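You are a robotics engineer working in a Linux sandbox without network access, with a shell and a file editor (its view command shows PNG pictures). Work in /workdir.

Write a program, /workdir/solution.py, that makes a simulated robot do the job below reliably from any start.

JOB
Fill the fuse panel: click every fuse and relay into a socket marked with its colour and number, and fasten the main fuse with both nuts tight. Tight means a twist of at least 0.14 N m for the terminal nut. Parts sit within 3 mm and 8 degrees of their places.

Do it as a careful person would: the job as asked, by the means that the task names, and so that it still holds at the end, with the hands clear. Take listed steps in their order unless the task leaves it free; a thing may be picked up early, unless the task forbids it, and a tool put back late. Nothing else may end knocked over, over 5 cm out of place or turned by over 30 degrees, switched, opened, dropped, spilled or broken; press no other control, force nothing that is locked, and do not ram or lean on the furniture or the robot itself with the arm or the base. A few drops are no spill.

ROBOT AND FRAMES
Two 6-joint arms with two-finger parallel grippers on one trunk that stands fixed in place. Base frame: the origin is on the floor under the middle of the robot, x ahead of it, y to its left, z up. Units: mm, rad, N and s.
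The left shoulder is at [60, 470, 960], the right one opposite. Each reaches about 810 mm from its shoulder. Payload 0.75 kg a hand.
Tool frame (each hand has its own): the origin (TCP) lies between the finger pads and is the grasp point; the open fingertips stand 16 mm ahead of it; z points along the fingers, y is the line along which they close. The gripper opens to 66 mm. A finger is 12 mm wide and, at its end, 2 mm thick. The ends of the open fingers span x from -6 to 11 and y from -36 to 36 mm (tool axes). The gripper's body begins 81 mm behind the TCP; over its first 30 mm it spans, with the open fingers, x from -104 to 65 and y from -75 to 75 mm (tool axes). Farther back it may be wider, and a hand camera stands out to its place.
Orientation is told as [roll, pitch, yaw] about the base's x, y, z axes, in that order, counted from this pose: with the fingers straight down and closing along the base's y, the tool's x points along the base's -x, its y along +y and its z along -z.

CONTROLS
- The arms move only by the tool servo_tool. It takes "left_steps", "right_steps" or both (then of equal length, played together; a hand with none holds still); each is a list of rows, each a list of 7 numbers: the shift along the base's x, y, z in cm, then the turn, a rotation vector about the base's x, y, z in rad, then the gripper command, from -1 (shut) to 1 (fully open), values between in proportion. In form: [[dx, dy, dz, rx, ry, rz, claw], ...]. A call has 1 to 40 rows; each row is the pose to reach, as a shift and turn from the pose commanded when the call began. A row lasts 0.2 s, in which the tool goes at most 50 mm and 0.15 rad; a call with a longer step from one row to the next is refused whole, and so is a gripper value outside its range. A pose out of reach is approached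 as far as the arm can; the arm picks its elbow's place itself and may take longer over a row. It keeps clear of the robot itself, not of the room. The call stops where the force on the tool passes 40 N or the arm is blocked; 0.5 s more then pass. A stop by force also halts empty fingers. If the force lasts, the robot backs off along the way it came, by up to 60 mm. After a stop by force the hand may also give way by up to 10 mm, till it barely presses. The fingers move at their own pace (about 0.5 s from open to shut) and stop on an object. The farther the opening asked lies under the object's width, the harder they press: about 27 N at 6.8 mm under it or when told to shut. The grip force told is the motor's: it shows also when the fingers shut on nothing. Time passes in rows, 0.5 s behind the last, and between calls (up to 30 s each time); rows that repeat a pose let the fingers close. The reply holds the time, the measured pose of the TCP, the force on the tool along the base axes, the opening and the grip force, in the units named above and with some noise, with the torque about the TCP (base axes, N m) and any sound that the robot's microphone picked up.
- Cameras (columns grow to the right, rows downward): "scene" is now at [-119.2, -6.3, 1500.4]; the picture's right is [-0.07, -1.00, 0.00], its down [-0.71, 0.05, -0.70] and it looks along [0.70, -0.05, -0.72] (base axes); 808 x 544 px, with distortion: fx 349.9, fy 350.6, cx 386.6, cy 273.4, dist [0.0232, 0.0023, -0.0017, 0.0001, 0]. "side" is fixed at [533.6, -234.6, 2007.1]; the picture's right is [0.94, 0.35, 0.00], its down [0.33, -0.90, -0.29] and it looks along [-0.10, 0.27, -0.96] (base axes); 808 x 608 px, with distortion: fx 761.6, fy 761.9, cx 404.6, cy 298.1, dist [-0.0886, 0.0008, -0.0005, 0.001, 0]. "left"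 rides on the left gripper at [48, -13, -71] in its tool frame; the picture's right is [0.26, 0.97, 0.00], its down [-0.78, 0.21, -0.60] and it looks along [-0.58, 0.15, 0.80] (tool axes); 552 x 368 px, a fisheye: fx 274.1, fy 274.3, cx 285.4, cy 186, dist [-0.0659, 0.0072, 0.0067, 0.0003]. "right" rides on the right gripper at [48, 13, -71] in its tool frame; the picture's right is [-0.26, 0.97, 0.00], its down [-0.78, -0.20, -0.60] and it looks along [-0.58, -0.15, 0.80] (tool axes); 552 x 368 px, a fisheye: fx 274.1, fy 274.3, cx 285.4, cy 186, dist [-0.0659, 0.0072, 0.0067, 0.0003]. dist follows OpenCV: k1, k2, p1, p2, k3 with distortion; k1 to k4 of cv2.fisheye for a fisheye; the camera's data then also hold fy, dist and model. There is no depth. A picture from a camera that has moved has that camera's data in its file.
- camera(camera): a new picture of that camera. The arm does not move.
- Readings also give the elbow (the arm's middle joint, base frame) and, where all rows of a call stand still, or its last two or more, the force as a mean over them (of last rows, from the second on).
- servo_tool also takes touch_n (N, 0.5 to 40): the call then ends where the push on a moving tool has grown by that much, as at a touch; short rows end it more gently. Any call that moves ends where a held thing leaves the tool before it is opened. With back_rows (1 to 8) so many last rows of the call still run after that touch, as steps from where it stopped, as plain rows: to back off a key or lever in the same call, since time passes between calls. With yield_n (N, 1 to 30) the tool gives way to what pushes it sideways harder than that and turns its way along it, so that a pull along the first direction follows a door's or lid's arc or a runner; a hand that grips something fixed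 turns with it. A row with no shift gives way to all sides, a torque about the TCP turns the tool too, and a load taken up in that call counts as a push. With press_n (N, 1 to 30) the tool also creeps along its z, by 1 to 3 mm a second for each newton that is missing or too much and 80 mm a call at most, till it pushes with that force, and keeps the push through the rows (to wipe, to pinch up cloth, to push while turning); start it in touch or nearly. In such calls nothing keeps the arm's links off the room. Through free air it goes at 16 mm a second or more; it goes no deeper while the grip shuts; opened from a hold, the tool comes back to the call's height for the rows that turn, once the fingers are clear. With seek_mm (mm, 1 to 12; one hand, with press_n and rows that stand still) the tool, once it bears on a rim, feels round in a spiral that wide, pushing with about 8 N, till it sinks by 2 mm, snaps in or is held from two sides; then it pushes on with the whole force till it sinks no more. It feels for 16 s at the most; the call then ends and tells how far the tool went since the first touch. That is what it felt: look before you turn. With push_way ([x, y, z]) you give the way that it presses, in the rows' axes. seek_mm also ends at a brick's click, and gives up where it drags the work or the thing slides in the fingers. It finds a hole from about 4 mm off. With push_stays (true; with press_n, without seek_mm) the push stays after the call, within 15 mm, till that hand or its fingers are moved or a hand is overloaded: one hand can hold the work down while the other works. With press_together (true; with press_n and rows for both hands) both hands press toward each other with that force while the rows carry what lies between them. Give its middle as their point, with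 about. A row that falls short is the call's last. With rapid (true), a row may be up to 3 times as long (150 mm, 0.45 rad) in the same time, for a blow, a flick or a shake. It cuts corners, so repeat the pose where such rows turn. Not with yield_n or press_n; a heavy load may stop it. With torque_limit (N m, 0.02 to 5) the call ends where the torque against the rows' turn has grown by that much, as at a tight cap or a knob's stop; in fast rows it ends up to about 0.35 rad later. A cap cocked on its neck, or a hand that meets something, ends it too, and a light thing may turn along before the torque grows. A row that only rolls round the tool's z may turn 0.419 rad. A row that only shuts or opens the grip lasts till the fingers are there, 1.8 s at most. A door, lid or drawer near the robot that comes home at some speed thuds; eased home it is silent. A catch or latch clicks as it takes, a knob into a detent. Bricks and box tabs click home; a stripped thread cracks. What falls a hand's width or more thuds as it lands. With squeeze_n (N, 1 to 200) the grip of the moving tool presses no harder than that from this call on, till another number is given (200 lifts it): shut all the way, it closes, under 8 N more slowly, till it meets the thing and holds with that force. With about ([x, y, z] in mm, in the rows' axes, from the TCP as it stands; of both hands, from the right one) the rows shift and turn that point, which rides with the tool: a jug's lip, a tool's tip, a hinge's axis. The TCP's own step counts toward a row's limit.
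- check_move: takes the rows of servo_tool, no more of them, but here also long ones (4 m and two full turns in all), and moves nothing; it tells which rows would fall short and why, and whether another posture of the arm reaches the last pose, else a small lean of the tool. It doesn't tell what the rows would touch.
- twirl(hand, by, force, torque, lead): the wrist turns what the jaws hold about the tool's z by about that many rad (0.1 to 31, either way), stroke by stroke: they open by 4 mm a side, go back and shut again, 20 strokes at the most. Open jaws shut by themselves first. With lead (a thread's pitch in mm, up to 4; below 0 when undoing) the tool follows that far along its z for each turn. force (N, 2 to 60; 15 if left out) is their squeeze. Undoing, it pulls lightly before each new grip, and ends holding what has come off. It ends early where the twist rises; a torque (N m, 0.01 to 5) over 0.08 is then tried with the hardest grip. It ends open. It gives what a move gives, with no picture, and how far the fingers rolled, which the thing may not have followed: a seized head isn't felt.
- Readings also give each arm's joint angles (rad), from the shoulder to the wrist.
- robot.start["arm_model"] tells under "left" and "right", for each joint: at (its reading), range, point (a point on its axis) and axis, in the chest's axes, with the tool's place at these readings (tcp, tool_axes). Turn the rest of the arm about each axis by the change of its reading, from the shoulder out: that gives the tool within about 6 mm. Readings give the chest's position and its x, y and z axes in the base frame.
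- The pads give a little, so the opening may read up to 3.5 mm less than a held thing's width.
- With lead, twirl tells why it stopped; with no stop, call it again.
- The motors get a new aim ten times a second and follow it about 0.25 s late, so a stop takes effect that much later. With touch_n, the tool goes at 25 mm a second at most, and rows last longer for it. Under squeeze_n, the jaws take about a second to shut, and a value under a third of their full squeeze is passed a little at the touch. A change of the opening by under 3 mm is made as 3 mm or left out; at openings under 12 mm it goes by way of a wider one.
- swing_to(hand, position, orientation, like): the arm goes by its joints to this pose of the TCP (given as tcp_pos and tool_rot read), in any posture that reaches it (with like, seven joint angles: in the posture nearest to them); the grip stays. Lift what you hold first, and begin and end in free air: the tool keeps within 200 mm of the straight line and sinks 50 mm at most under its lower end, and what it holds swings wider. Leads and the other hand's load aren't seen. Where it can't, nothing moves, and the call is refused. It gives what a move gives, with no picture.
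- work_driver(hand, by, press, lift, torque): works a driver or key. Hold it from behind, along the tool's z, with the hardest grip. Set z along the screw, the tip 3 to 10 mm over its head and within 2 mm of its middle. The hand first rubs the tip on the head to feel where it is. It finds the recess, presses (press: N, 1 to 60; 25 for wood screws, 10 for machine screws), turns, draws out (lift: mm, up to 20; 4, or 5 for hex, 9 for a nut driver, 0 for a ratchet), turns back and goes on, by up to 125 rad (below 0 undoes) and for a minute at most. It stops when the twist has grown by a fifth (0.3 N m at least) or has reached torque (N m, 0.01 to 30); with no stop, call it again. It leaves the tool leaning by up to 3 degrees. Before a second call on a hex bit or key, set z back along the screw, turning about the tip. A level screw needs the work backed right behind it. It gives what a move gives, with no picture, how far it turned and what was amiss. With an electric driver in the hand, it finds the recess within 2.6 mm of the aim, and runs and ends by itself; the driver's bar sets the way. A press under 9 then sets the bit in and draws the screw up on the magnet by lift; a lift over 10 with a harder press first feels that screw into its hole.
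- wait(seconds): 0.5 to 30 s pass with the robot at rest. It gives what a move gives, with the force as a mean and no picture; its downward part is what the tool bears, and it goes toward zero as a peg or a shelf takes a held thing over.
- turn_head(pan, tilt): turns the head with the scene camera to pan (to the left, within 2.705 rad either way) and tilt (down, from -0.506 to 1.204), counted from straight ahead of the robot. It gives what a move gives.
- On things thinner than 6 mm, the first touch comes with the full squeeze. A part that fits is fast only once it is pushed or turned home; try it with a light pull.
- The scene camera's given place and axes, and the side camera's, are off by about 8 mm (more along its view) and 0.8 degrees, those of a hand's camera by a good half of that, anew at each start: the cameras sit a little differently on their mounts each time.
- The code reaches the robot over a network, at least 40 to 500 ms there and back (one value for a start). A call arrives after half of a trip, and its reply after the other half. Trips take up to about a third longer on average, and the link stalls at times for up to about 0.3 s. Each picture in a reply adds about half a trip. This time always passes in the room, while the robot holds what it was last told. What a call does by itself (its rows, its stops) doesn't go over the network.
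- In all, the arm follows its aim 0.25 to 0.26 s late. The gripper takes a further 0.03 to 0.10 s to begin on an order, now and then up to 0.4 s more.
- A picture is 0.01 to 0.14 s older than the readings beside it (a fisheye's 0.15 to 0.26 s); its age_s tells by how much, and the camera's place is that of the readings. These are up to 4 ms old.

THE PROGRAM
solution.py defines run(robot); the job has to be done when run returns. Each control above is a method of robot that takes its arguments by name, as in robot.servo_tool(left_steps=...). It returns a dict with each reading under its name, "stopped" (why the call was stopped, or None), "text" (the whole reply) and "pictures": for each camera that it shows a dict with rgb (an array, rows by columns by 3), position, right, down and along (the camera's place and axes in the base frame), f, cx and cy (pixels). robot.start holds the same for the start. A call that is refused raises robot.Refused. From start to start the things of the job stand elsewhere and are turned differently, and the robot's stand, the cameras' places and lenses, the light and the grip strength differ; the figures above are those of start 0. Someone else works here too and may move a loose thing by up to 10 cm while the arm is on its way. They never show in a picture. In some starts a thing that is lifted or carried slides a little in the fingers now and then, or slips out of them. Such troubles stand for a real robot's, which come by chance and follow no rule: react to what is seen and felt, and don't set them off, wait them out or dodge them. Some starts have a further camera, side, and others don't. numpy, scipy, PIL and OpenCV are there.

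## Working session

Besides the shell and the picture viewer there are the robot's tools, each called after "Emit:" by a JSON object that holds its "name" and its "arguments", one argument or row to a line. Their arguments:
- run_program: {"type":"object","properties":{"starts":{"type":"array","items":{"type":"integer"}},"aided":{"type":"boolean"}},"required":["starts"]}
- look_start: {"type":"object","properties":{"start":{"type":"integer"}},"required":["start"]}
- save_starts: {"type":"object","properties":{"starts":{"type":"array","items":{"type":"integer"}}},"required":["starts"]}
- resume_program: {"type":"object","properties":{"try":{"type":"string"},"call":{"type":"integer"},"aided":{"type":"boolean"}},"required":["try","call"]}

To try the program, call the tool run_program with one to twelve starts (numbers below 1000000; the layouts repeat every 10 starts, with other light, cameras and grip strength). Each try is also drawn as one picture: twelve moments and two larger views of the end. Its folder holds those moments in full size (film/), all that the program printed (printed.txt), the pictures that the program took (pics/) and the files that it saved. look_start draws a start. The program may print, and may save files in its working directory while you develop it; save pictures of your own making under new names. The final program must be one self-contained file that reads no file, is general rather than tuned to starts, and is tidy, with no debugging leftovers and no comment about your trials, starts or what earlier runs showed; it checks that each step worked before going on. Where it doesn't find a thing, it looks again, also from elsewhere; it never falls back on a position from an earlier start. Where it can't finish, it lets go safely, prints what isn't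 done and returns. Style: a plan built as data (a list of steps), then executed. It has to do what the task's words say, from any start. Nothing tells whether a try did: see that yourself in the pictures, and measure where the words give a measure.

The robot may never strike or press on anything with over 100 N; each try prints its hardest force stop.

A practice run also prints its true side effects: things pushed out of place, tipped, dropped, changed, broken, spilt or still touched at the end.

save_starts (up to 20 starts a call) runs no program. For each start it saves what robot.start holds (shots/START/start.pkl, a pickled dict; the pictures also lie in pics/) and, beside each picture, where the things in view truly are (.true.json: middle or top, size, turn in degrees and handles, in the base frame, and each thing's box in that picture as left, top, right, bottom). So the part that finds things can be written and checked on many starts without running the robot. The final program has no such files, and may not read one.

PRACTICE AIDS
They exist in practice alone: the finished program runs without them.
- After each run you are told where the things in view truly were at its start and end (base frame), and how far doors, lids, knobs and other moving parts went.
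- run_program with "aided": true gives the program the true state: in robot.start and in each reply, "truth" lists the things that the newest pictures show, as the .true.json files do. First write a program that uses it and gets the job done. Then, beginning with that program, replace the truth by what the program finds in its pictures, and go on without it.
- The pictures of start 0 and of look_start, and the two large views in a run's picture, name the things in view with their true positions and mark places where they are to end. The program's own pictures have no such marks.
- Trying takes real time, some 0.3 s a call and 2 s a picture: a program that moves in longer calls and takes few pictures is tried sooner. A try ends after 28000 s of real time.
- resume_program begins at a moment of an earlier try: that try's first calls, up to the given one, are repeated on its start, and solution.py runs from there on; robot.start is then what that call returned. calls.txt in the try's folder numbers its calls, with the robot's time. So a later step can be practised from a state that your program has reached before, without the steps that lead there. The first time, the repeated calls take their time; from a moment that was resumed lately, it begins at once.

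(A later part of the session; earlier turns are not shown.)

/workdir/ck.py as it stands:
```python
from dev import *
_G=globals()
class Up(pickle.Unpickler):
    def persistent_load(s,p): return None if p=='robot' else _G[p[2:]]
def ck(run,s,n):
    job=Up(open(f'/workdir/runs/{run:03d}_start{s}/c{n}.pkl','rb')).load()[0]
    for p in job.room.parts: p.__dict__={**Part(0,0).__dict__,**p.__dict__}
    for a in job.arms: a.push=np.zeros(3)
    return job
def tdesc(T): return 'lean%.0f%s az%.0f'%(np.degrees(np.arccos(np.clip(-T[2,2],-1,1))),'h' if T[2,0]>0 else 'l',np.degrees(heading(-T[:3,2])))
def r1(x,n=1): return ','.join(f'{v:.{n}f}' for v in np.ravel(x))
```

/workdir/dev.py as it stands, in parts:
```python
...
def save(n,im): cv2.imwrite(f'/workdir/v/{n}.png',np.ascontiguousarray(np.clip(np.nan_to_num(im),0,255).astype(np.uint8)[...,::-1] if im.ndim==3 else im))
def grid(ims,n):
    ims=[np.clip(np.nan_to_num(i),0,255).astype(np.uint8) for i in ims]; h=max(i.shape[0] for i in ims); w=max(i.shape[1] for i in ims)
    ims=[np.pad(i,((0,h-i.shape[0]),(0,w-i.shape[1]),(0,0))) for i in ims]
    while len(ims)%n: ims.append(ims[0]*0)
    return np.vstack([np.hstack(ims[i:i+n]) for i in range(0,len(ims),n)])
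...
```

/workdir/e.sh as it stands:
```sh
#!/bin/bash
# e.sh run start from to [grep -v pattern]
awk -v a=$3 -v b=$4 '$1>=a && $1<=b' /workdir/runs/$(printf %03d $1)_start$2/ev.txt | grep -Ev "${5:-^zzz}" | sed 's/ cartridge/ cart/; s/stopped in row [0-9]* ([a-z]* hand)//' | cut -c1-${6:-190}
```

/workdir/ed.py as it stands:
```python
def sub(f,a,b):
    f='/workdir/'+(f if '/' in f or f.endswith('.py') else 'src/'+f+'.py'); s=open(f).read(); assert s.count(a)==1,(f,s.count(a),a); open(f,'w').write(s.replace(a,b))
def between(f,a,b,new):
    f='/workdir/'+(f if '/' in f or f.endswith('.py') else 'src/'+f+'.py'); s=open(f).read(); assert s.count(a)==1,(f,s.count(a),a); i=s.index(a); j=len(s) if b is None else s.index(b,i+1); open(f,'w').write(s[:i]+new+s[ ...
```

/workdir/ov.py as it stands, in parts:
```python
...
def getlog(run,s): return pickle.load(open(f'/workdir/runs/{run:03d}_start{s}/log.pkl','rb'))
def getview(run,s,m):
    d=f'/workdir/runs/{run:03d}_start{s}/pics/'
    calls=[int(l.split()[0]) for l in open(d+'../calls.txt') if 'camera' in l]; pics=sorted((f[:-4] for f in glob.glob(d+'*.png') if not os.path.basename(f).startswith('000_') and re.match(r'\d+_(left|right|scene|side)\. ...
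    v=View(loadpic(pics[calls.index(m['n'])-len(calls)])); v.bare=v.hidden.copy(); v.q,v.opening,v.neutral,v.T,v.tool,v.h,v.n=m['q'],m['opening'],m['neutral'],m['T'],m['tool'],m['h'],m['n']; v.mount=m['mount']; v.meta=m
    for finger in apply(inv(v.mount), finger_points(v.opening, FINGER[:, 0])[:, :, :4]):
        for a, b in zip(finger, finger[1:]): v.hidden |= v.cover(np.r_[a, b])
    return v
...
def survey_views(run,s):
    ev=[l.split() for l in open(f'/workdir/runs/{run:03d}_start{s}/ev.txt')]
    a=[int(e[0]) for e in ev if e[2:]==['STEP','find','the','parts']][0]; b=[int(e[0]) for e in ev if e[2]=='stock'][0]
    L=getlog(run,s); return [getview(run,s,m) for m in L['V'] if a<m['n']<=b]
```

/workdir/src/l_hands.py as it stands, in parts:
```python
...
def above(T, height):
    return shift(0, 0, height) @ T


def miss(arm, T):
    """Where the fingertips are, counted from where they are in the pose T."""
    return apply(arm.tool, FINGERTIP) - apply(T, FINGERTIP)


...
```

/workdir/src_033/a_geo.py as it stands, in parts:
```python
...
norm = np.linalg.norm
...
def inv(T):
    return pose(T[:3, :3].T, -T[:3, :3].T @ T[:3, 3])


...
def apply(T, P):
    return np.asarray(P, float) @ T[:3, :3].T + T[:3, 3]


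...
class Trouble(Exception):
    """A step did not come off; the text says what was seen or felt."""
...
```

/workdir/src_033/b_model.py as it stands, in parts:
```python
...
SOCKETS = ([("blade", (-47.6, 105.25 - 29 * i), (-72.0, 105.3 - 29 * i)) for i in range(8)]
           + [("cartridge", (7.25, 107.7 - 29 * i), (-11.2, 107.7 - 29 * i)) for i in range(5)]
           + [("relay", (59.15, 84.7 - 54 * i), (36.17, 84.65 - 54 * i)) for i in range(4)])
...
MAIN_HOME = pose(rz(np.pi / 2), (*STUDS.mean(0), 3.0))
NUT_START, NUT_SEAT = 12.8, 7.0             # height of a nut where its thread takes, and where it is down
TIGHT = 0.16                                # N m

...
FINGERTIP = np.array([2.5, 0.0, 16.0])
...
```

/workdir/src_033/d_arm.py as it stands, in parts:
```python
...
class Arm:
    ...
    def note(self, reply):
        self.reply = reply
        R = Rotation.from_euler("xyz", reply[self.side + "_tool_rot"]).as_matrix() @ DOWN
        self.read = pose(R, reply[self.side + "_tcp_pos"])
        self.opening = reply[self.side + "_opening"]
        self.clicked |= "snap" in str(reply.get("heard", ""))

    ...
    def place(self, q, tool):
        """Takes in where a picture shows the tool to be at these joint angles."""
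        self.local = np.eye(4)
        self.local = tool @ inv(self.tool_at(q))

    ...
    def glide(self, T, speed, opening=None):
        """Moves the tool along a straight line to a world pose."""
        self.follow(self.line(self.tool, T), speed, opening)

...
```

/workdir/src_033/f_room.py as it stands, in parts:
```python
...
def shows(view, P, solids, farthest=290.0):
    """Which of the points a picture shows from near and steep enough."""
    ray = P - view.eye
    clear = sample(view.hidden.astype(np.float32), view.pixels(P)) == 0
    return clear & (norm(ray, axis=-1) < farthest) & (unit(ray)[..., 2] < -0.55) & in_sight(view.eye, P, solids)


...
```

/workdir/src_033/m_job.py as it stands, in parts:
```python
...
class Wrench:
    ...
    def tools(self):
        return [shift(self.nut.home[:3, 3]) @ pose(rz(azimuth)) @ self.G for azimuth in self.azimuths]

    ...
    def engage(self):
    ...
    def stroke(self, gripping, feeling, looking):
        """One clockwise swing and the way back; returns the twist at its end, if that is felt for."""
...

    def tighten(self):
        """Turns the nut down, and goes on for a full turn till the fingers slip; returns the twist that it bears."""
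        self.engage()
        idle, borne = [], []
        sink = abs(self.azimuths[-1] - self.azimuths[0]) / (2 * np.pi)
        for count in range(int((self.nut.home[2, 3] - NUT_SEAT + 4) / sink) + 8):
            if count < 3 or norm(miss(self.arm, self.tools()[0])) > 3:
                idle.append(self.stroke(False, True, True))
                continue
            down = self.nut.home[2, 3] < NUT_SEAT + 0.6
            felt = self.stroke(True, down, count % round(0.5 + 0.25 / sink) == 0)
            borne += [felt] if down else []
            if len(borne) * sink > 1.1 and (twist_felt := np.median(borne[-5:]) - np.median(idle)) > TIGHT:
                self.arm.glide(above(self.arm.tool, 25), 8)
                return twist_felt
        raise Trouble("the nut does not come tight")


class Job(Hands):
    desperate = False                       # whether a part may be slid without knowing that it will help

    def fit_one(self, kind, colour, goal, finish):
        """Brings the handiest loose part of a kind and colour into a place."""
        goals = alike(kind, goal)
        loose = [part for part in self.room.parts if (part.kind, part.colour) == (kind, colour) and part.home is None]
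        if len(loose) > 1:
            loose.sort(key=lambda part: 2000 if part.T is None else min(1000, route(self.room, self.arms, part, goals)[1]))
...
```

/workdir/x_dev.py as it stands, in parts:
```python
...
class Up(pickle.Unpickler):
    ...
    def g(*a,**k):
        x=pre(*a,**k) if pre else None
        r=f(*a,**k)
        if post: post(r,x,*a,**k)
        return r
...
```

View /workdir/v/o.png

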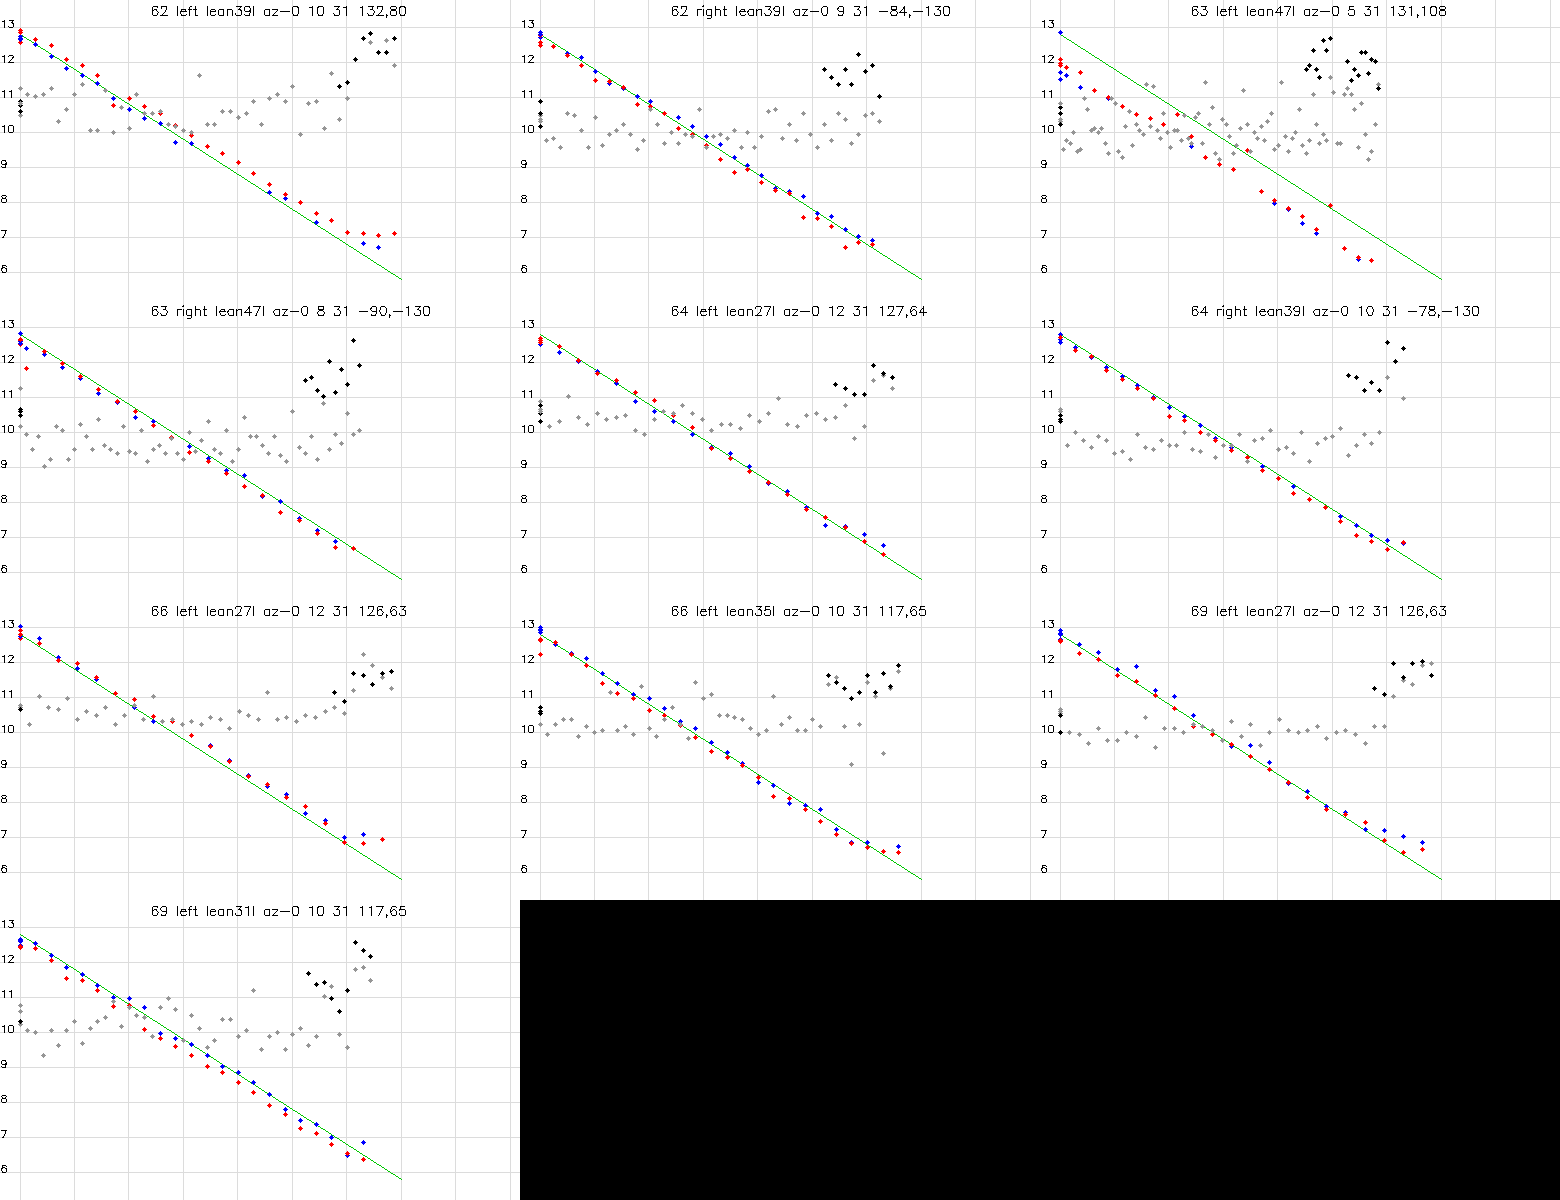

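```bash
cd /workdir && python3 - <<'E'
from ed import *
between('src/m_job.py','    def tighten(self):','class Job(','''    def tighten(self):
        """Turns the nut till it has long gone no lower and the fingers slip on it; returns the twist that it bears."""
        self.engage()
        idle, heights, borne = [self.stroke(False, True, True) for _ in range(3)], [], []
        per_turn = 2 * np.pi / abs(self.azimuths[-1] - self.azimuths[0])
        due = per_turn * max(0.0, self.nut.home[2, 3] - NUT_SEAT) / PITCH
        lap = int(1.3 * per_turn)
        for count in range(int(due) + 3 * lap + 10):
            if norm(miss(self.arm, self.tools()[0])) > 3:
                idle.append(self.stroke(False, True, True))
                continue
            heights.append(self.nut.home[2, 3] - NUT_SEAT)
            down = len(heights) > due + lap and heights[-1] < 1.2 and heights[-lap] - heights[-1] < PITCH / 2
            felt = self.stroke(True, down, count % round(0.5 + per_turn / 4) == 0)
            borne += [felt] if down else []
            if len(borne) >= 5 and (twist_felt := np.median(borne[-5:]) - np.median(idle)) > TIGHT:
                self.arm.glide(above(self.arm.tool, 25), 8)
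                return twist_felt
        raise Trouble("the nut does not come tight")


''')
sub('src/b_model.py','NUT_START, NUT_SEAT = 12.8, 7.0             # height of a nut where its thread takes, and where it is down\n','NUT_START, NUT_SEAT = 12.8, 6.8             # height of a nut where its thread takes, and where it is down\nPITCH = 1.0\n')
E
grep -n NUT_SEAT src/*.py | cut -c1-140; ./e.sh 33 63 451 700 'detect|stock|track' 210
```

```text
src/b_model.py:26:NUT_START, NUT_SEAT = 12.8, 6.8             # height of a nut where its thread takes, and where it is down
src/g_plan.py:354:    angles, down = np.arange(1.3, -1.31, -0.1), shift(*nut.T[:2, 3], NUT_SEAT)
src/m_job.py:99:        due = per_turn * max(0.0, self.nut.home[2, 3] - NUT_SEAT) / PITCH
src/m_job.py:105:            heights.append(self.nut.home[2, 3] - NUT_SEAT)
451 1070 STEP click a relay into socket 17
451 1070 pick black relay right 34 -84,-283,1 lean48l az-132 sl18 -> 59,-77,-3 lean48l az-130 last
459 1085 grip op 31.6 F 33.2 -83.2,-281.9,0.6
461 1087 gauge black relay 45/82 d-3.3 n10 0.6,0.1,-1.4 0.1,-0.6,-0.2 op 31.6 
464 1093 gauge black relay 27/82 d-1.0 n10 0.0,0.0,-0.0 0.0,0.0,0.0 op 30.7 panel 196/228 0.6,0.0,0.2
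467 1115 press black relay lean52l az-131 1.2,2.3,11.2 0.3,-0.2,-0.2 => -2.2,0.4,4.9 3.0,-3.0,-0.2   F 15,11,8 
468 1118 STOP : the force on the tool passed its limit at 40 N (the readings are from after the stop); the commanded pose is now the measured one
470 1120 press black relay lean48l az-129 -2.2,0.4,4.9 3.0,-3.0,-0.2 => -3.4,-0.9,3.2 0.0,0.2,0.5  plain F -8,-5,-1 
472 1124 press black relay lean47l az-130 -3.4,-0.9,3.2 0.0,0.2,0.5 => -3.9,-0.4,1.5 -0.1,0.3,0.2  plain F -3,-2,37 
472 1124 LIFTOFF black relay
474 1126 gauge black relay 40/68 d1.2 n10 -5.2,0.9,-1.1 -32.5,-2.8,-32.8 op 20.8 panel 180/207 -0.1,0.2,-0.1
474 1126 put black relay 30,-105,12 lean44l az-175
477 1133 gauge black relay 38/68 d0.2 n10 0.3,0.1,0.2 -0.2,0.1,-0.1 op 20.8 panel 88/123 0.3,0.1,0.1
479 1137 release black relay 29.8,-106.6,10.8 -0.0,0.5,180.0
481 1140 pick black relay right 34 30,-107,24 lean42h az-130 sl41 -> 59,-77,-3 lean42h az-130 last
487 1151 grip op 31.9 F 32.8 26.6,-105.7,28.3
489 1154 gauge black relay 64/76 d-0.3 n1 0.8,0.2,0.3 0.1,0.1,-0.3 op 31.9 panel 250/279 0.4,0.0,-0.0
492 1157 gauge black relay 64/76 d-0.3 n1 -0.0,-0.0,-0.1 0.1,0.3,0.0 op 31.9 panel 250/263 -0.3,0.0,0.3
494 1164 HEARD snap
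495 1165 press black relay lean48h az-132 0.9,0.3,11.1 0.2,-0.1,0.0 => -0.4,-0.2,0.4 4.2,-4.8,-1.0 CLICK  F 5,4,0 sank
495 1165 release black relay 58.7,-77.5,-2.6 4.2,-4.8,-1.0
497 1168 STEP click a relay into socket 16
497 1168 pick blue relay right 22 -80,-187,0 lean33h az178 sl60 -> -109,15,-18 lean33h az-105 
504 1185 grip op 20.8 F 32.9 -81.2,-188.1,5.7
506 1187 gauge blue relay 49/58 d0.8 n1 0.2,0.2,0.3 0.0,0.0,-0.0 op 20.8 panel 184/193 0.3,0.1,-0.1
506 1187 put blue relay -109,15,-18 lean33h az-105
510 1199 gauge blue relay 52/58 d0.9 n1 -0.2,0.0,0.1 -0.2,0.3,-0.0 op 20.8 panel 115/119 -0.3,-0.5,0.5
512 1203 release blue relay -107.5,15.8,-15.5 0.2,-0.2,75.1
514 1206 pick blue relay left 34 -108,16,-6 lean48l az-155 sl28 -> 59,-23,-3 lean48l az130 last
521 1220 grip op 31.9 F 33.2 -108.4,15.4,-0.7
523 1222 gauge blue relay 50/84 d0.2 n10 0.6,-0.0,0.3 -0.1,0.5,0.2 op 31.9 panel 96/96 -0.2,0.0,0.4
526 1229 gauge blue relay 56/84 d-1.3 n1 0.3,-0.7,-0.1 -0.5,-0.4,-0.3 op 31.9 panel 73/80 -0.4,0.7,0.6
529 1251 press blue relay lean52l az131 -1.0,-0.7,11.3 -0.2,-0.3,-0.3 => -0.3,-1.8,8.7 -2.1,-3.2,0.9   F 11,-6,8 
529 1251 LIFTOFF blue relay
531 1253 gauge blue relay 47/84 d-1.7 n10 -0.6,0.4,-1.1 0.3,0.9,0.8 op 31.8 panel 86/99 -0.1,0.2,-0.5
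534 1256 gauge blue relay 48/84 d-0.3 n10 0.1,0.2,-0.0 0.1,0.5,-0.0 op 31.8 panel 83/98 -0.2,0.7,0.5
537 1278 press blue relay lean54l az130 0.2,-0.2,11.5 -0.1,-0.1,0.1 => -0.7,-0.3,8.7 -2.7,-3.0,-0.5   F -6,5,10 
537 1278 LIFTOFF blue relay
539 1280 gauge blue relay 43/84 d-2.6 n10 -0.4,0.2,-1.3 0.0,1.4,0.6 op 31.7 panel 85/100 -0.3,0.2,-0.3
542 1283 gauge blue relay 47/82 d0.4 n10 -0.1,0.2,0.0 0.3,0.3,0.1 op 31.7 panel 85/98 -0.4,0.5,0.5
545 1300 press blue relay lean58l az133 2.2,-0.9,13.7 0.0,-0.5,-0.1 => -1.7,1.4,5.4 -3.9,-5.2,2.0   F -6,2,2 sank
547 1304 press blue relay lean50l az130 -1.7,1.4,5.4 -3.9,-5.2,2.0 => -4.1,5.3,-5.4 0.6,1.1,-0.1  plain F -9,7,28 
548 1307 STOP : the force on the tool passed its limit at 40 N (the readings are from after the stop); the commanded pose is now the measured one
550 1309 press blue relay lean50l az130 -4.1,5.3,-5.4 0.6,1.1,-0.1 => -4.3,5.4,-4.9 0.5,0.8,-0.4  plain F -3,1,-0 
550 1309 LIFTOFF blue relay
552 1311 gauge blue relay 47/80 d0.2 n10 -9.4,-0.1,-4.5 1.7,-5.9,0.0 op 31.8 panel 92/100 -0.1,0.3,0.1
552 1311 put blue relay -51,242,1 lean45l az103
555 1317 gauge blue relay 39/64 d3.5 n10 -2.2,-0.5,2.8 30.2,-4.4,30.2 op 21.7 
555 1317 HOVERFAIL blue relay sl-27
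555 1317 put blue relay -51,242,1 lean41l az87
558 1322 gauge blue relay 35/62 d1.2 n10 -0.4,-0.0,0.1 0.0,-0.3,-0.2 op 21.7 
560 1326 release blue relay -50.6,240.6,3.7 -0.5,-0.4,-90.0
562 1329 pick blue relay left 34 -51,241,13 lean48l az-140 sl82 -> 59,-23,-3 lean48l az130 last
564 1336 pick blue relay left 34 -51,233,14 lean48l az-132 sl72 -> 59,-23,-3 lean48l az130 last
570 1343 grip op 31.6 F 34.0 -52.8,232.8,16.7
572 1345 gauge blue relay 47/83 d-0.3 n10 0.5,-0.1,0.1 0.1,-0.4,0.3 op 31.6 
575 1353 gauge blue relay 54/84 d-1.2 n1 -0.0,-0.1,-0.2 -0.2,0.1,0.3 op 31.6 panel 88/99 -0.2,0.6,0.7
578 1371 press blue relay lean53l az131 -0.2,-0.5,10.3 0.0,0.1,-0.3 => -1.3,0.9,3.8 -3.3,-3.5,0.5   F -8,6,0 sank
579 1374 HEARD snap
580 1375 press blue relay lean47l az130 -1.3,0.9,3.8 -3.3,-3.5,0.5 => -3.4,3.6,-6.5 0.8,0.5,-0.3 CLICK plain F -10,7,27 
580 1375 release blue relay 55.7,-19.7,-9.5 0.8,0.5,-0.3
582 1379 STEP click a relay into socket 15
582 1379 pick white relay right 22 26,-240,1 lean21h az177 sl45 -> -109,-105,-18 lean21h az165 
590 1396 grip op 20.8 F 33.4 25.9,-240.8,4.5
592 1398 gauge white relay 42/55 d-0.4 n1 -0.1,0.2,-0.1 -0.2,-0.0,0.0 op 20.8 panel 42/47 -0.0,0.1,-0.3
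592 1398 put white relay -109,-75,-18 lean21h az165
595 1404 gauge white relay 44/51 d0.8 n1 0.2,-0.1,0.3 -0.3,0.1,-0.0 op 20.8 panel 211/225 -0.5,0.0,0.6
597 1407 release white relay -107.2,-75.4,-16.5 -0.9,0.1,164.9
599 1410 pick white relay left 22 -107,-75,-6 lean48h az165 sl41 -> 59,31,-3 lean48h az-180 last
606 1428 grip op 20.8 F 32.6 -106.7,-74.4,-0.1
608 1430 gauge white relay 46/66 d0.2 n1 -0.3,-0.1,-0.1 -0.1,0.2,-0.0 op 20.8 panel 182/188 0.3,-0.2,-0.0
611 1435 gauge white relay 49/66 d0.2 n1 -0.0,-0.0,0.0 -0.0,-0.3,0.0 op 20.8 panel 84/88 0.2,0.0,0.1
613 1448 HEARD snap
614 1448 press white relay lean53h az179 -0.4,1.4,11.2 0.0,0.2,0.5 => -0.6,0.1,0.5 -1.4,-4.4,-0.0 CLICK  F -4,6,-0 sank
614 1448 release white relay 58.6,30.8,-2.5 -1.4,-4.4,-0.0
616 1451 STEP click a relay into socket 14
616 1451 pick black relay right 26 -28,-238,1 lean15h az-93 sl51 -> -109,-105,-18 lean15h az-165 
623 1467 grip op 24.8 F 33.3 -30.5,-239.2,1.4
625 1469 gauge black relay 69/76 d0.1 n1 0.2,0.1,0.1 -0.0,0.1,0.3 op 24.8 
625 1469 put black relay -109,-105,-18 lean15h az-165
629 1481 gauge black relay 66/77 d0.3 n1 0.0,-0.1,0.1 0.1,0.0,-0.1 op 24.8 panel 103/103 -0.5,-0.1,0.4
631 1485 release black relay -105.9,-104.6,-15.9 0.8,-0.6,-74.8
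633 1488 pick black relay left 22 -106,-105,-6 lean39h az105 sl35 -> 59,85,-3 lean39h az-180 last
640 1504 grip op 20.8 F 33.1 -107.5,-104.4,-1.3
642 1507 gauge black relay 60/67 d0.0 n1 0.2,-0.1,0.1 -0.2,-0.0,-0.0 op 20.8 panel 39/39 0.5,0.1,-0.6
646 1519 gauge black relay 56/67 d0.4 n1 0.0,-0.1,0.1 0.1,-1.1,0.2 op 20.8 panel 70/70 0.2,-0.2,0.2
648 1532 HEARD snap
649 1533 press black relay lean44h az177 0.2,-0.2,11.7 -0.1,0.2,-0.0 => -0.4,0.3,0.3 -2.0,-3.7,-1.4 CLICK  F -4,4,-0 sank
649 1533 release black relay 58.8,85.0,-2.7 -2.0,-3.7,-1.4
651 1536 STEP click a cart into socket 13
651 1536 pick red cart right 12 28,-193,-10 lean27h az-180 sl41 -> -109,-75,-30 lean27h az165 
658 1554 grip op 10.8 F 33.3 28.3,-192.2,-3.8
660 1556 gauge red cart 29/30 d3.0 n1 -0.0,0.0,0.6 -0.0,-0.0,0.1 op 10.8 panel 49/49 0.1,-0.4,-0.3
660 1556 put red cart -109,-75,-30 lean28h az165
663 1561 gauge red cart 33/33 d0.8 n1 0.0,0.2,0.1 0.1,-0.0,0.1 op 10.8 panel 197/208 -0.3,0.0,0.3
665 1564 release red cart -105.6,-74.9,-26.8 -1.5,0.3,165.4
667 1567 pick red cart left 12 -106,-75,-16 lean45h az165 sl38 -> 7,-8,-11 lean45h az180 last
674 1585 grip op 10.9 F 32.7 -105.1,-72.4,-7.4
676 1587 gauge red cart 40/46 d0.2 n1 -0.1,-0.2,-0.0 -0.1,0.7,0.2 op 10.9 panel 139/139 0.4,0.1,0.0
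679 1592 gauge red cart 39/46 d0.3 n1 -0.1,-0.0,-0.0 -0.2,-0.5,0.5 op 10.9 panel 149/157 0.2,0.0,0.1
682 1606 press red cart lean49h az178 0.9,1.7,12.4 0.0,0.1,0.3 => -1.9,0.5,6.8 -2.0,-4.6,-0.7   F -5,7,-1 sank
682 1606 LIFTOFF red cart
684 1608 gauge red cart 31/46 d0.0 n1 -0.0,-0.1,0.0 -0.0,0.1,0.3 op 10.8 panel 154/167 -0.0,-0.4,-0.3
687 1611 gauge red cart 36/42 d1.4 n1 0.1,0.2,0.4 0.0,0.9,0.1 op 10.8 panel 150/160 0.1,-0.1,-0.0
690 1626 press red cart lean50h az178 0.1,-2.3,14.0 -0.3,-0.4,-0.3 => 1.5,0.5,5.6 -2.4,-6.0,0.1   F -5,10,0 sank
691 1629 HEARD snap
692 1630 press red cart lean44h az-179 1.5,0.5,5.6 -2.4,-6.0,0.1 => -0.0,0.4,-0.5 0.5,-0.3,0.1 CLICK plain F -9,12,29 
692 1630 release red cart 7.2,-7.9,-11.5 0.5,0.7,-179.9
694 1633 STEP click a cart into socket 12
694 1633 pick pink cart right 15 -30,-286,-11 lean15h az-93 sl66 -> -109,-105,-30 lean15h az-165 
```

```bash
cd /workdir && cat > t83.py <<'E'
# for each start: the late hand pictures that show most of the panel
from ck import *
from ov import *
run=int(sys.argv[1]); ims=[]
for s in map(int,sys.argv[2:]):
    ev=[l.split() for l in open(f'runs/{run:03d}_start{s}/ev.txt')]; L=getlog(run,s)
    n0=[int(e[0]) for e in ev if e[2:4]==['STEP','put']][0]
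    P=np.array([(*m,14) for _,m,_ in SOCKETS]); best=[]
    C=[m for m in L['V'] if m['n']>n0]; v0={h:getview(run,s,next(m for m in C if m['h']==h)) for h in {m['h'] for m in C}}
    seen=np.zeros(len(P))
    for k in range(2):
        def gain(m):
            v=v0[m['h']]; v.T=m['T']; return shows(v,P,[])*(1/(1+3*seen))*np.r_[[1]*13,[3]*4]
        m=max(C,key=lambda m:gain(m).sum()); seen+=gain(m)>0
        v=getview(run,s,m); im=cv2.resize(v.rgb,None,fx=1.45,fy=1.45,interpolation=cv2.INTER_CUBIC); cv2.putText(im,f'{s} #{v.n}',(5,20),0,.7,(255,255,255),2); ims.append(im)
save('o',grid(ims,2))
E
python3 t83.py 33 63 62 64
```

```text
(no output)
```

View /workdir/v/o.png

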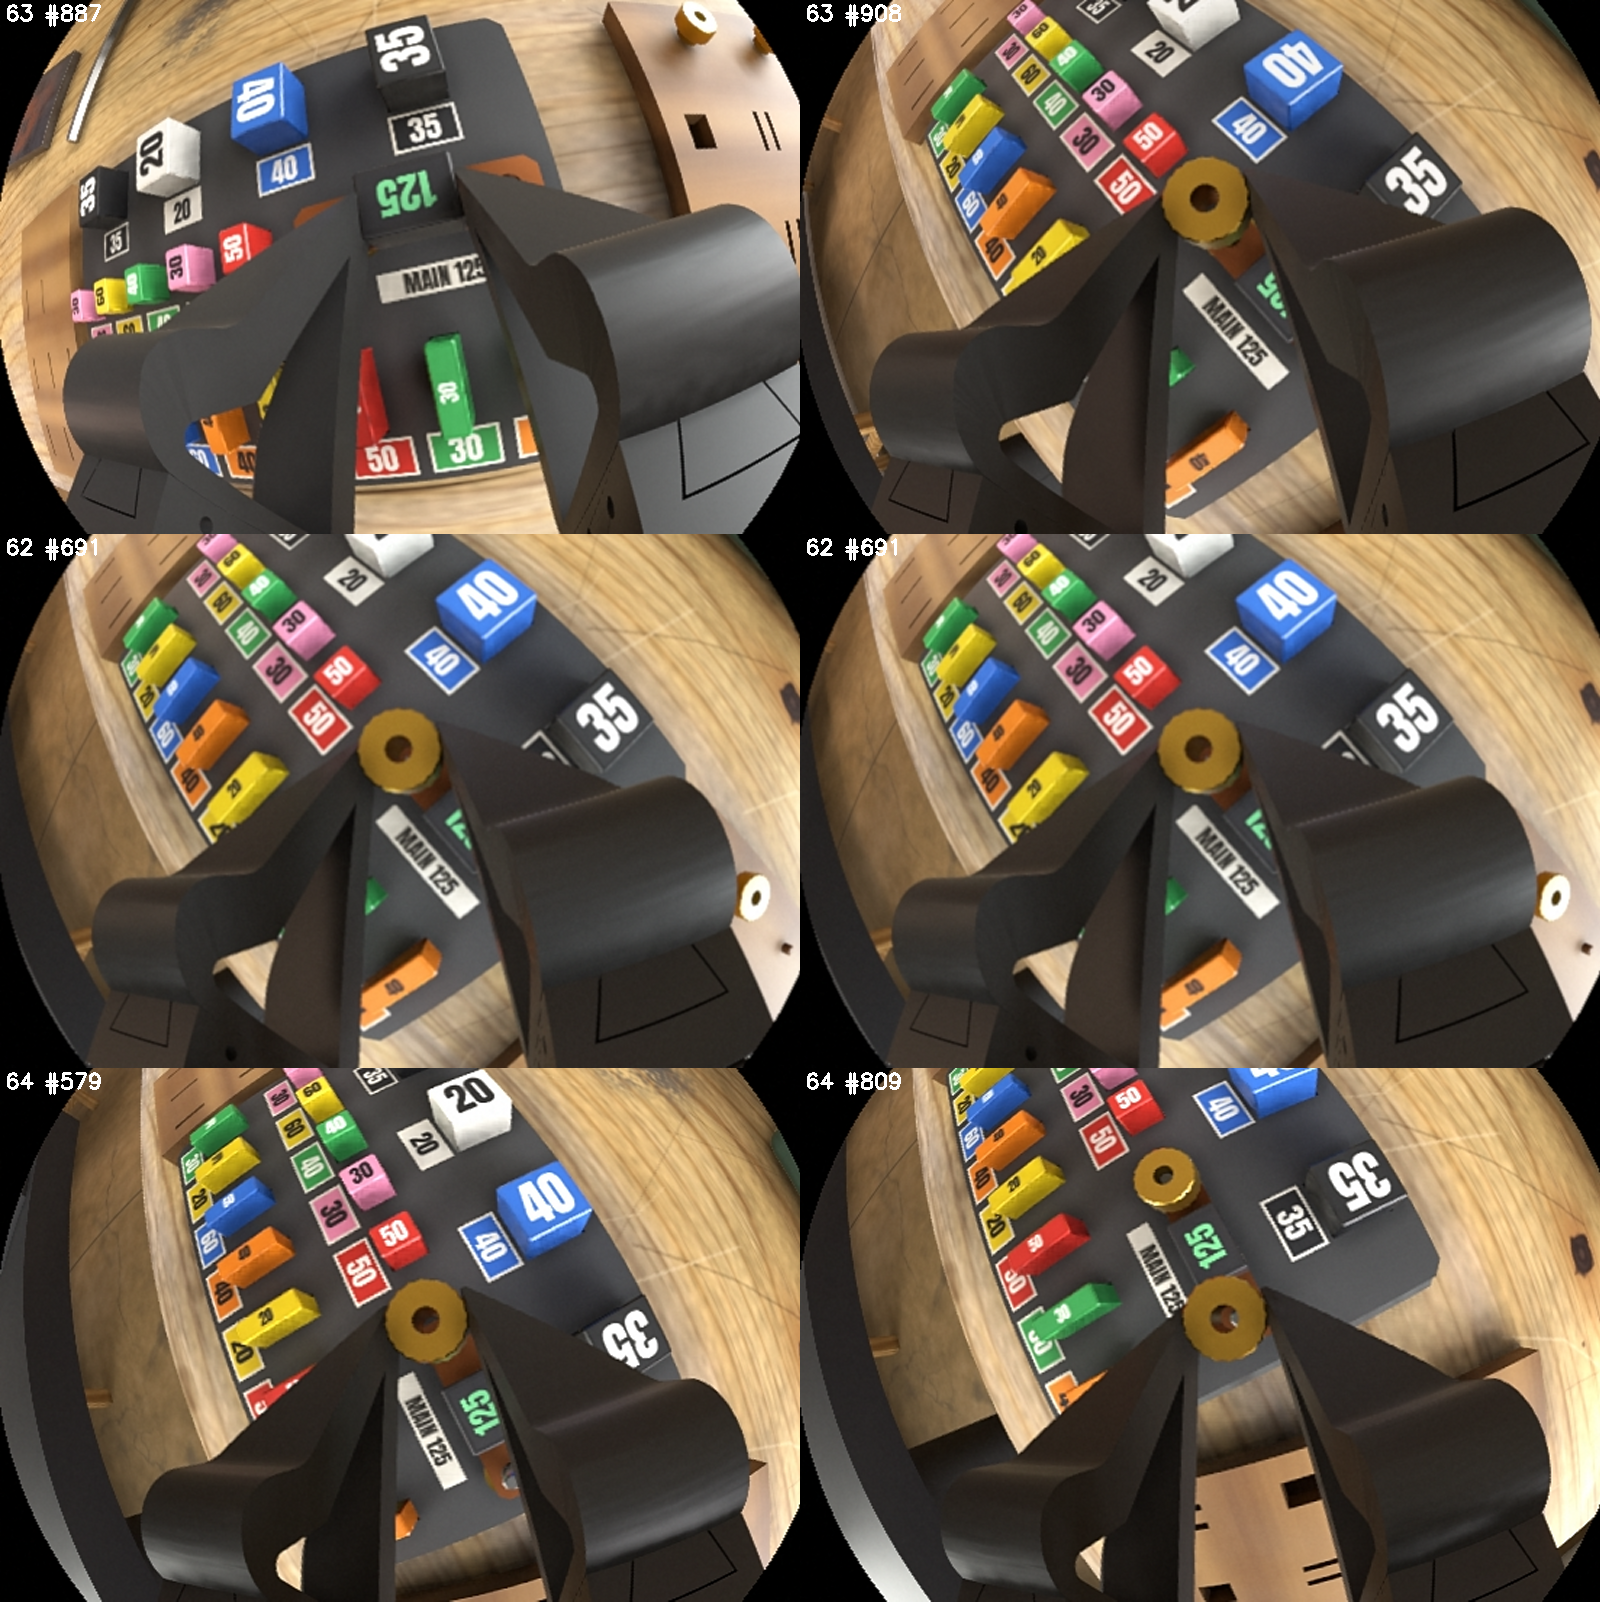

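```bash
cd /workdir && cat > t84.py <<'E'
from ck import *
from ov import getlog
import sys
run=int(sys.argv[1])
for s in map(int,sys.argv[2:]):
    ev=[l.split() for l in open(f'runs/{run:03d}_start{s}/ev.txt')]; L=getlog(run,s); R={l['n']:l for l in L['log']}; M={m['n']:m for m in L['V']}
    cs=sorted(int(g.split('/c')[-1][:-4]) for g in glob.glob(f'runs/{run:03d}_start{s}/c*.pkl'))
    for i,e in enumerate(ev):
        if e[2]=='TROUBLE':
            n=int(e[0]); p=next(x for x in ev[i::-1] if x[2]=='pick'); print(s,' '.join(e),'|',' '.join(p[3:]))
            if 'down' not in e: continue
            a=max(k for k in M if k<n); m=M[a]; job=ck(run,s,[c for c in cs if c<=n][-1]); arm=job.arms[m['h']=='right']; arm.place(m['q'],m['tool']); T=m['fits'][-1][1]; kind=m['fits'][-1][0]
            for k in range(a-3,n+1):
                if R[k]['name']=='camera': continue
                arm.note(R[k]['r']); print('    ',k,'tip in part frame',r1(apply(inv(T),apply(arm.tool,FINGERTIP))),'q',r1(arm.q,3),'F',r1(R[k]['r'][arm.side+'_contact_force'],0),len(R[k]['args'].get(arm.side+'_steps',[])))
E
python3 t84.py 33 62 63 66 69
```

```text
62 514 1224 TROUBLE the fingers do not get down to the pink cartridge | pink cartridge right 12 -31,-182,-10 lean24h az-168 sl64 -> -16,-105,0 lean24h az-120
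     509 tip in part frame 2.6,0.8,46.4 q 0.793,0.797,1.204,-0.312,0.777,-2.442 F -6,-7,1 29
     511 tip in part frame 1.6,1.5,29.4 q 0.793,0.822,1.220,-0.319,0.739,-2.428 F 1,1,3 4
     513 tip in part frame 2.1,0.5,16.2 q 0.793,0.848,1.220,-0.330,0.724,-2.399 F -0,0,4 5
     514 tip in part frame 2.5,0.6,16.4 q 0.793,0.847,1.223,-0.334,0.719,-2.398 F 6,4,-2 5
62 677 1606 TROUBLE the fingers do not get down to the brass nut | brass nut right 20 88,-235,-0 lean39h az175 sl50 -> 5,-48,13 lean39h az-120 last
     672 tip in part frame 1.1,-0.3,38.3 q 0.669,0.965,0.998,-0.679,0.735,-2.031 F -6,-6,1 27
     674 tip in part frame 0.9,-2.2,22.5 q 0.678,1.014,0.963,-0.716,0.764,-1.942 F -8,-9,1 4
     676 tip in part frame 3.6,-4.2,11.3 q 0.678,1.038,0.963,-0.743,0.735,-1.913 F -1,-1,3 6
     677 tip in part frame 3.9,-4.4,11.3 q 0.678,1.037,0.964,-0.741,0.731,-1.918 F 7,6,-3 6
63 221 592 TROUBLE the fingers do not get down to the yellow blade | yellow blade left 29 -117,147,-25 lean21h az154 sl24 -> -46,230,-6 lean21h az-105
     216 tip in part frame 1.5,28.9,8.9 q -0.678,0.594,1.618,0.153,0.544,2.833 F 1,-1,4 23
     218 tip in part frame 0.4,13.0,7.5 q -0.679,0.621,1.641,0.156,0.489,2.848 F 1,0,6 5
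     220 tip in part frame -0.2,12.5,10.7 q -0.682,0.624,1.643,0.176,0.466,2.816 F -6,4,20 6
     221 tip in part frame -0.4,12.3,12.0 q -0.684,0.626,1.645,0.186,0.456,2.803 F -5,5,21 8
63 431 1030 TROUBLE the fingers do not get down to the green blade | green blade left 29 -48,217,-6 lean39h az-150 sl78 -> -48,105,-7 lean51l az90 last
     426 tip in part frame 2.0,29.5,15.1 q -0.720,0.731,1.441,0.865,0.873,1.391 F 2,0,3 1
     428 tip in part frame 1.3,12.8,13.7 q -0.717,0.760,1.455,0.896,0.837,1.354 F 0,-0,2 5
     430 tip in part frame 2.3,5.0,11.7 q -0.716,0.778,1.462,0.930,0.816,1.315 F -1,-0,10 6
     431 tip in part frame 2.6,4.8,11.4 q -0.716,0.777,1.464,0.932,0.812,1.315 F 1,-3,9 6
63 701 1649 TROUBLE the fingers do not get down to the pink cartridge | pink cartridge right 15 -30,-286,-11 lean15h az-93 sl66 -> -109,-105,-30 lean15h az-165
     696 tip in part frame 5.0,2.6,48.7 q 0.326,0.870,1.028,0.225,1.183,1.811 F -9,-4,0 16
     698 tip in part frame 1.9,2.2,31.2 q 0.325,0.889,1.054,0.233,1.149,1.764 F -4,-2,2 4
     700 tip in part frame 3.6,3.4,18.0 q 0.326,0.913,1.059,0.238,1.118,1.767 F 2,1,3 6
     701 tip in part frame 2.6,2.7,15.7 q 0.325,0.912,1.069,0.241,1.109,1.768 F 13,4,-2 5
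63 744 1728 TROUBLE the fingers do not get down to the green cartridge | green cartridge right 15 -82,-235,-11 lean18h az-93 sl81 -> -109,-75,-30 lean18h az-165
     739 tip in part frame 2.8,3.7,46.5 q 0.445,0.762,1.238,0.279,1.048,1.892 F -9,-5,1 16
     741 tip in part frame 1.5,3.6,32.7 q 0.446,0.773,1.269,0.291,0.999,1.875 F 1,1,4 4
     743 tip in part frame 0.3,2.9,18.3 q 0.445,0.797,1.279,0.298,0.975,1.854 F 1,0,2 6
     744 tip in part frame 0.2,2.3,17.0 q 0.446,0.798,1.282,0.294,0.972,1.852 F 9,4,-3 4
66 400 950 TROUBLE the fingers do not get down to the black relay | black relay right 22 35,-231,0 lean24h az-172 sl68 -> -16,-105,12 lean24h az-105
     395 tip in part frame -0.9,-0.3,39.3 q 0.794,0.817,1.151,-0.341,0.796,-2.361 F -8,-8,0 29
     397 tip in part frame 2.7,2.1,28.1 q 0.794,0.841,1.151,-0.354,0.762,-2.354 F -1,-1,3 4
     399 tip in part frame -0.7,-0.4,8.8 q 0.793,0.866,1.172,-0.361,0.735,-2.337 F -3,-2,2 6
     400 tip in part frame 0.3,0.7,10.0 q 0.794,0.864,1.172,-0.363,0.729,-2.334 F -1,-1,-4 6
66 442 1040 TROUBLE the fingers do not get down to the red cartridge | red cartridge right 12 83,-176,-12 lean33h az-173 sl37 -> -16,-75,0 lean33h az-105
     437 tip in part frame 0.4,-1.1,48.2 q 0.836,1.041,0.804,-0.482,0.844,-2.236 F -10,-12,0 29
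     439 tip in part frame 1.5,-3.1,33.6 q 0.828,1.049,0.840,-0.487,0.789,-2.248 F 0,2,2 4
     441 tip in part frame 0.2,-2.1,16.3 q 0.829,1.078,0.840,-0.488,0.772,-2.226 F -4,-5,3 6
     442 tip in part frame 1.0,-1.6,16.8 q 0.829,1.078,0.841,-0.492,0.766,-2.226 F 10,11,-2 5
66 530 1225 TROUBLE the fingers do not get down to the yellow cartridge | yellow cartridge right 12 95,-271,-12 lean24h az-172 sl61 -> -16,-105,0 lean24h az-105
     525 tip in part frame 2.6,0.1,46.1 q 0.654,0.904,1.018,-0.268,0.805,-2.541 F -6,-5,1 29
     527 tip in part frame 2.2,1.3,30.5 q 0.655,0.926,1.031,-0.270,0.770,-2.520 F 2,1,3 4
     529 tip in part frame 1.0,0.2,17.3 q 0.655,0.942,1.049,-0.281,0.742,-2.520 F 0,1,4 6
     530 tip in part frame 1.0,0.2,16.2 q 0.654,0.942,1.054,-0.281,0.734,-2.526 F 9,7,-2 4
69 469 1169 TROUBLE the fingers do not get down to the red cartridge | red cartridge right 12 68,-181,-11 lean30h az-174 sl32 -> -16,-105,0 lean30h az-105
     464 tip in part frame -2.2,-1.4,48.7 q 0.837,1.061,0.741,-0.446,0.979,-2.275 F -10,-12,1 29
     466 tip in part frame -2.3,-3.0,36.1 q 0.837,1.078,0.751,-0.448,0.951,-2.264 F 3,1,4 4
     468 tip in part frame -1.9,-1.8,23.4 q 0.837,1.093,0.765,-0.460,0.929,-2.237 F 2,2,3 7
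     469 tip in part frame -2.4,-1.5,24.1 q 0.837,1.094,0.762,-0.465,0.933,-2.229 F 4,3,-1 5
```

```bash
cd /workdir && ./e.sh 33 63 215 235 'zzz' 170; ./e.sh 33 63 410 445 'zzz' 170; python3 ov.py full 33 63 219 225 429 435
```

```text
215 578 STEP click a blade into socket 5
215 578 pick yellow blade left 29 -117,147,-25 lean21h az154 sl24 -> -46,230,-6 lean21h az-105 
217 586 track yellow blade 62/72 -0.1,0.2,-0.7 0.0,-0.1,-1.0 panel 43/43 -0.6,0.3,-0.3
219 588 track yellow blade 60/72 0.1,-0.3,-0.0 0.1,-0.0,0.6 
221 592 TROUBLE the fingers do not get down to the yellow blade
221 592 BACKOFF op 47.1
223 595 pick yellow blade left 29 -117,147,-25 lean21h az154 sl23 -> -46,230,-6 lean21h az-105 
225 598 track yellow blade 60/72 -0.2,0.5,0.2 0.1,-0.0,-0.7 panel 34/34 -0.4,0.4,-0.1
227 599 track yellow blade 51/72 -0.3,0.1,0.2 0.1,-0.1,-0.5 
229 602 grip op 27.9 F 33.1 -121.3,148.2,-25.9
231 604 gauge yellow blade 54/63 d-2.0 n1 0.5,-0.2,-0.8 0.2,0.2,-0.8 op 27.9 
231 604 put yellow blade -46,230,-6 lean21h az-106
234 612 gauge yellow blade 52/63 d-0.4 n1 -0.0,-0.1,-0.1 -0.1,0.2,0.3 op 27.9 
410 988 STEP click a blade into socket 1
410 988 pick green blade left 34 -40,292,-25 lean3h az75 sl69 -> -41,222,-6 lean3h az120 
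412 995 track green blade 64/81 -1.8,1.7,0.0 -0.1,-0.0,2.2 
414 996 track green blade 60/81 0.1,0.3,-0.3 -0.0,0.0,0.2 
416 1000 grip op 32.8 F 33.0 -34.1,299.4,-26.4
418 1002 gauge green blade 69/83 d-1.3 n1 0.4,0.1,-0.5 -0.1,-0.5,0.1 op 32.8 
418 1002 put green blade -41,222,-6 lean3h az122
421 1007 gauge green blade 59/73 d-0.8 n1 0.0,0.0,-0.1 -0.0,-0.1,-0.1 op 32.8 
422 1009 release green blade -38.4,222.3,-6.0 81.2,-47.0,-46.5
424 1012 pick green blade left 29 -48,217,-6 lean39h az-150 sl78 -> -48,105,-7 lean51l az90 last
427 1022 track green blade 56/72 0.6,-0.5,-0.3 0.0,-0.1,-0.2 panel 50/61 -0.1,-0.2,-0.3
429 1025 track green blade 56/70 -0.1,-0.0,0.1 -0.1,-0.1,-0.5 panel 44/53 -0.6,0.1,-0.2
431 1030 TROUBLE the fingers do not get down to the green blade
431 1030 BACKOFF op 38.4
433 1032 pick green blade left 29 -48,216,-7 lean39h az-151 sl76 -> -48,105,-7 lean51l az90 last
435 1034 track green blade 61/74 0.6,0.3,0.1 -0.0,-0.2,0.2 panel 46/61 -0.3,-0.2,0.0
437 1036 track green blade 55/70 0.1,-0.4,-0.5 0.0,-0.1,0.1 panel 47/55 -0.3,-0.3,0.2
439 1040 grip op 27.8 F 32.8 -48.3,214.7,-6.1
441 1043 gauge green blade 50/56 d-1.4 n1 1.1,-0.1,0.1 -0.1,-0.0,0.3 op 27.8 panel 57/68 0.7,0.1,-0.2
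444 1050 gauge green blade 51/56 d-0.5 n1 0.1,-0.0,-0.1 0.0,-0.3,0.1 op 27.8 panel 128/141 -0.0,0.2,-0.3
```

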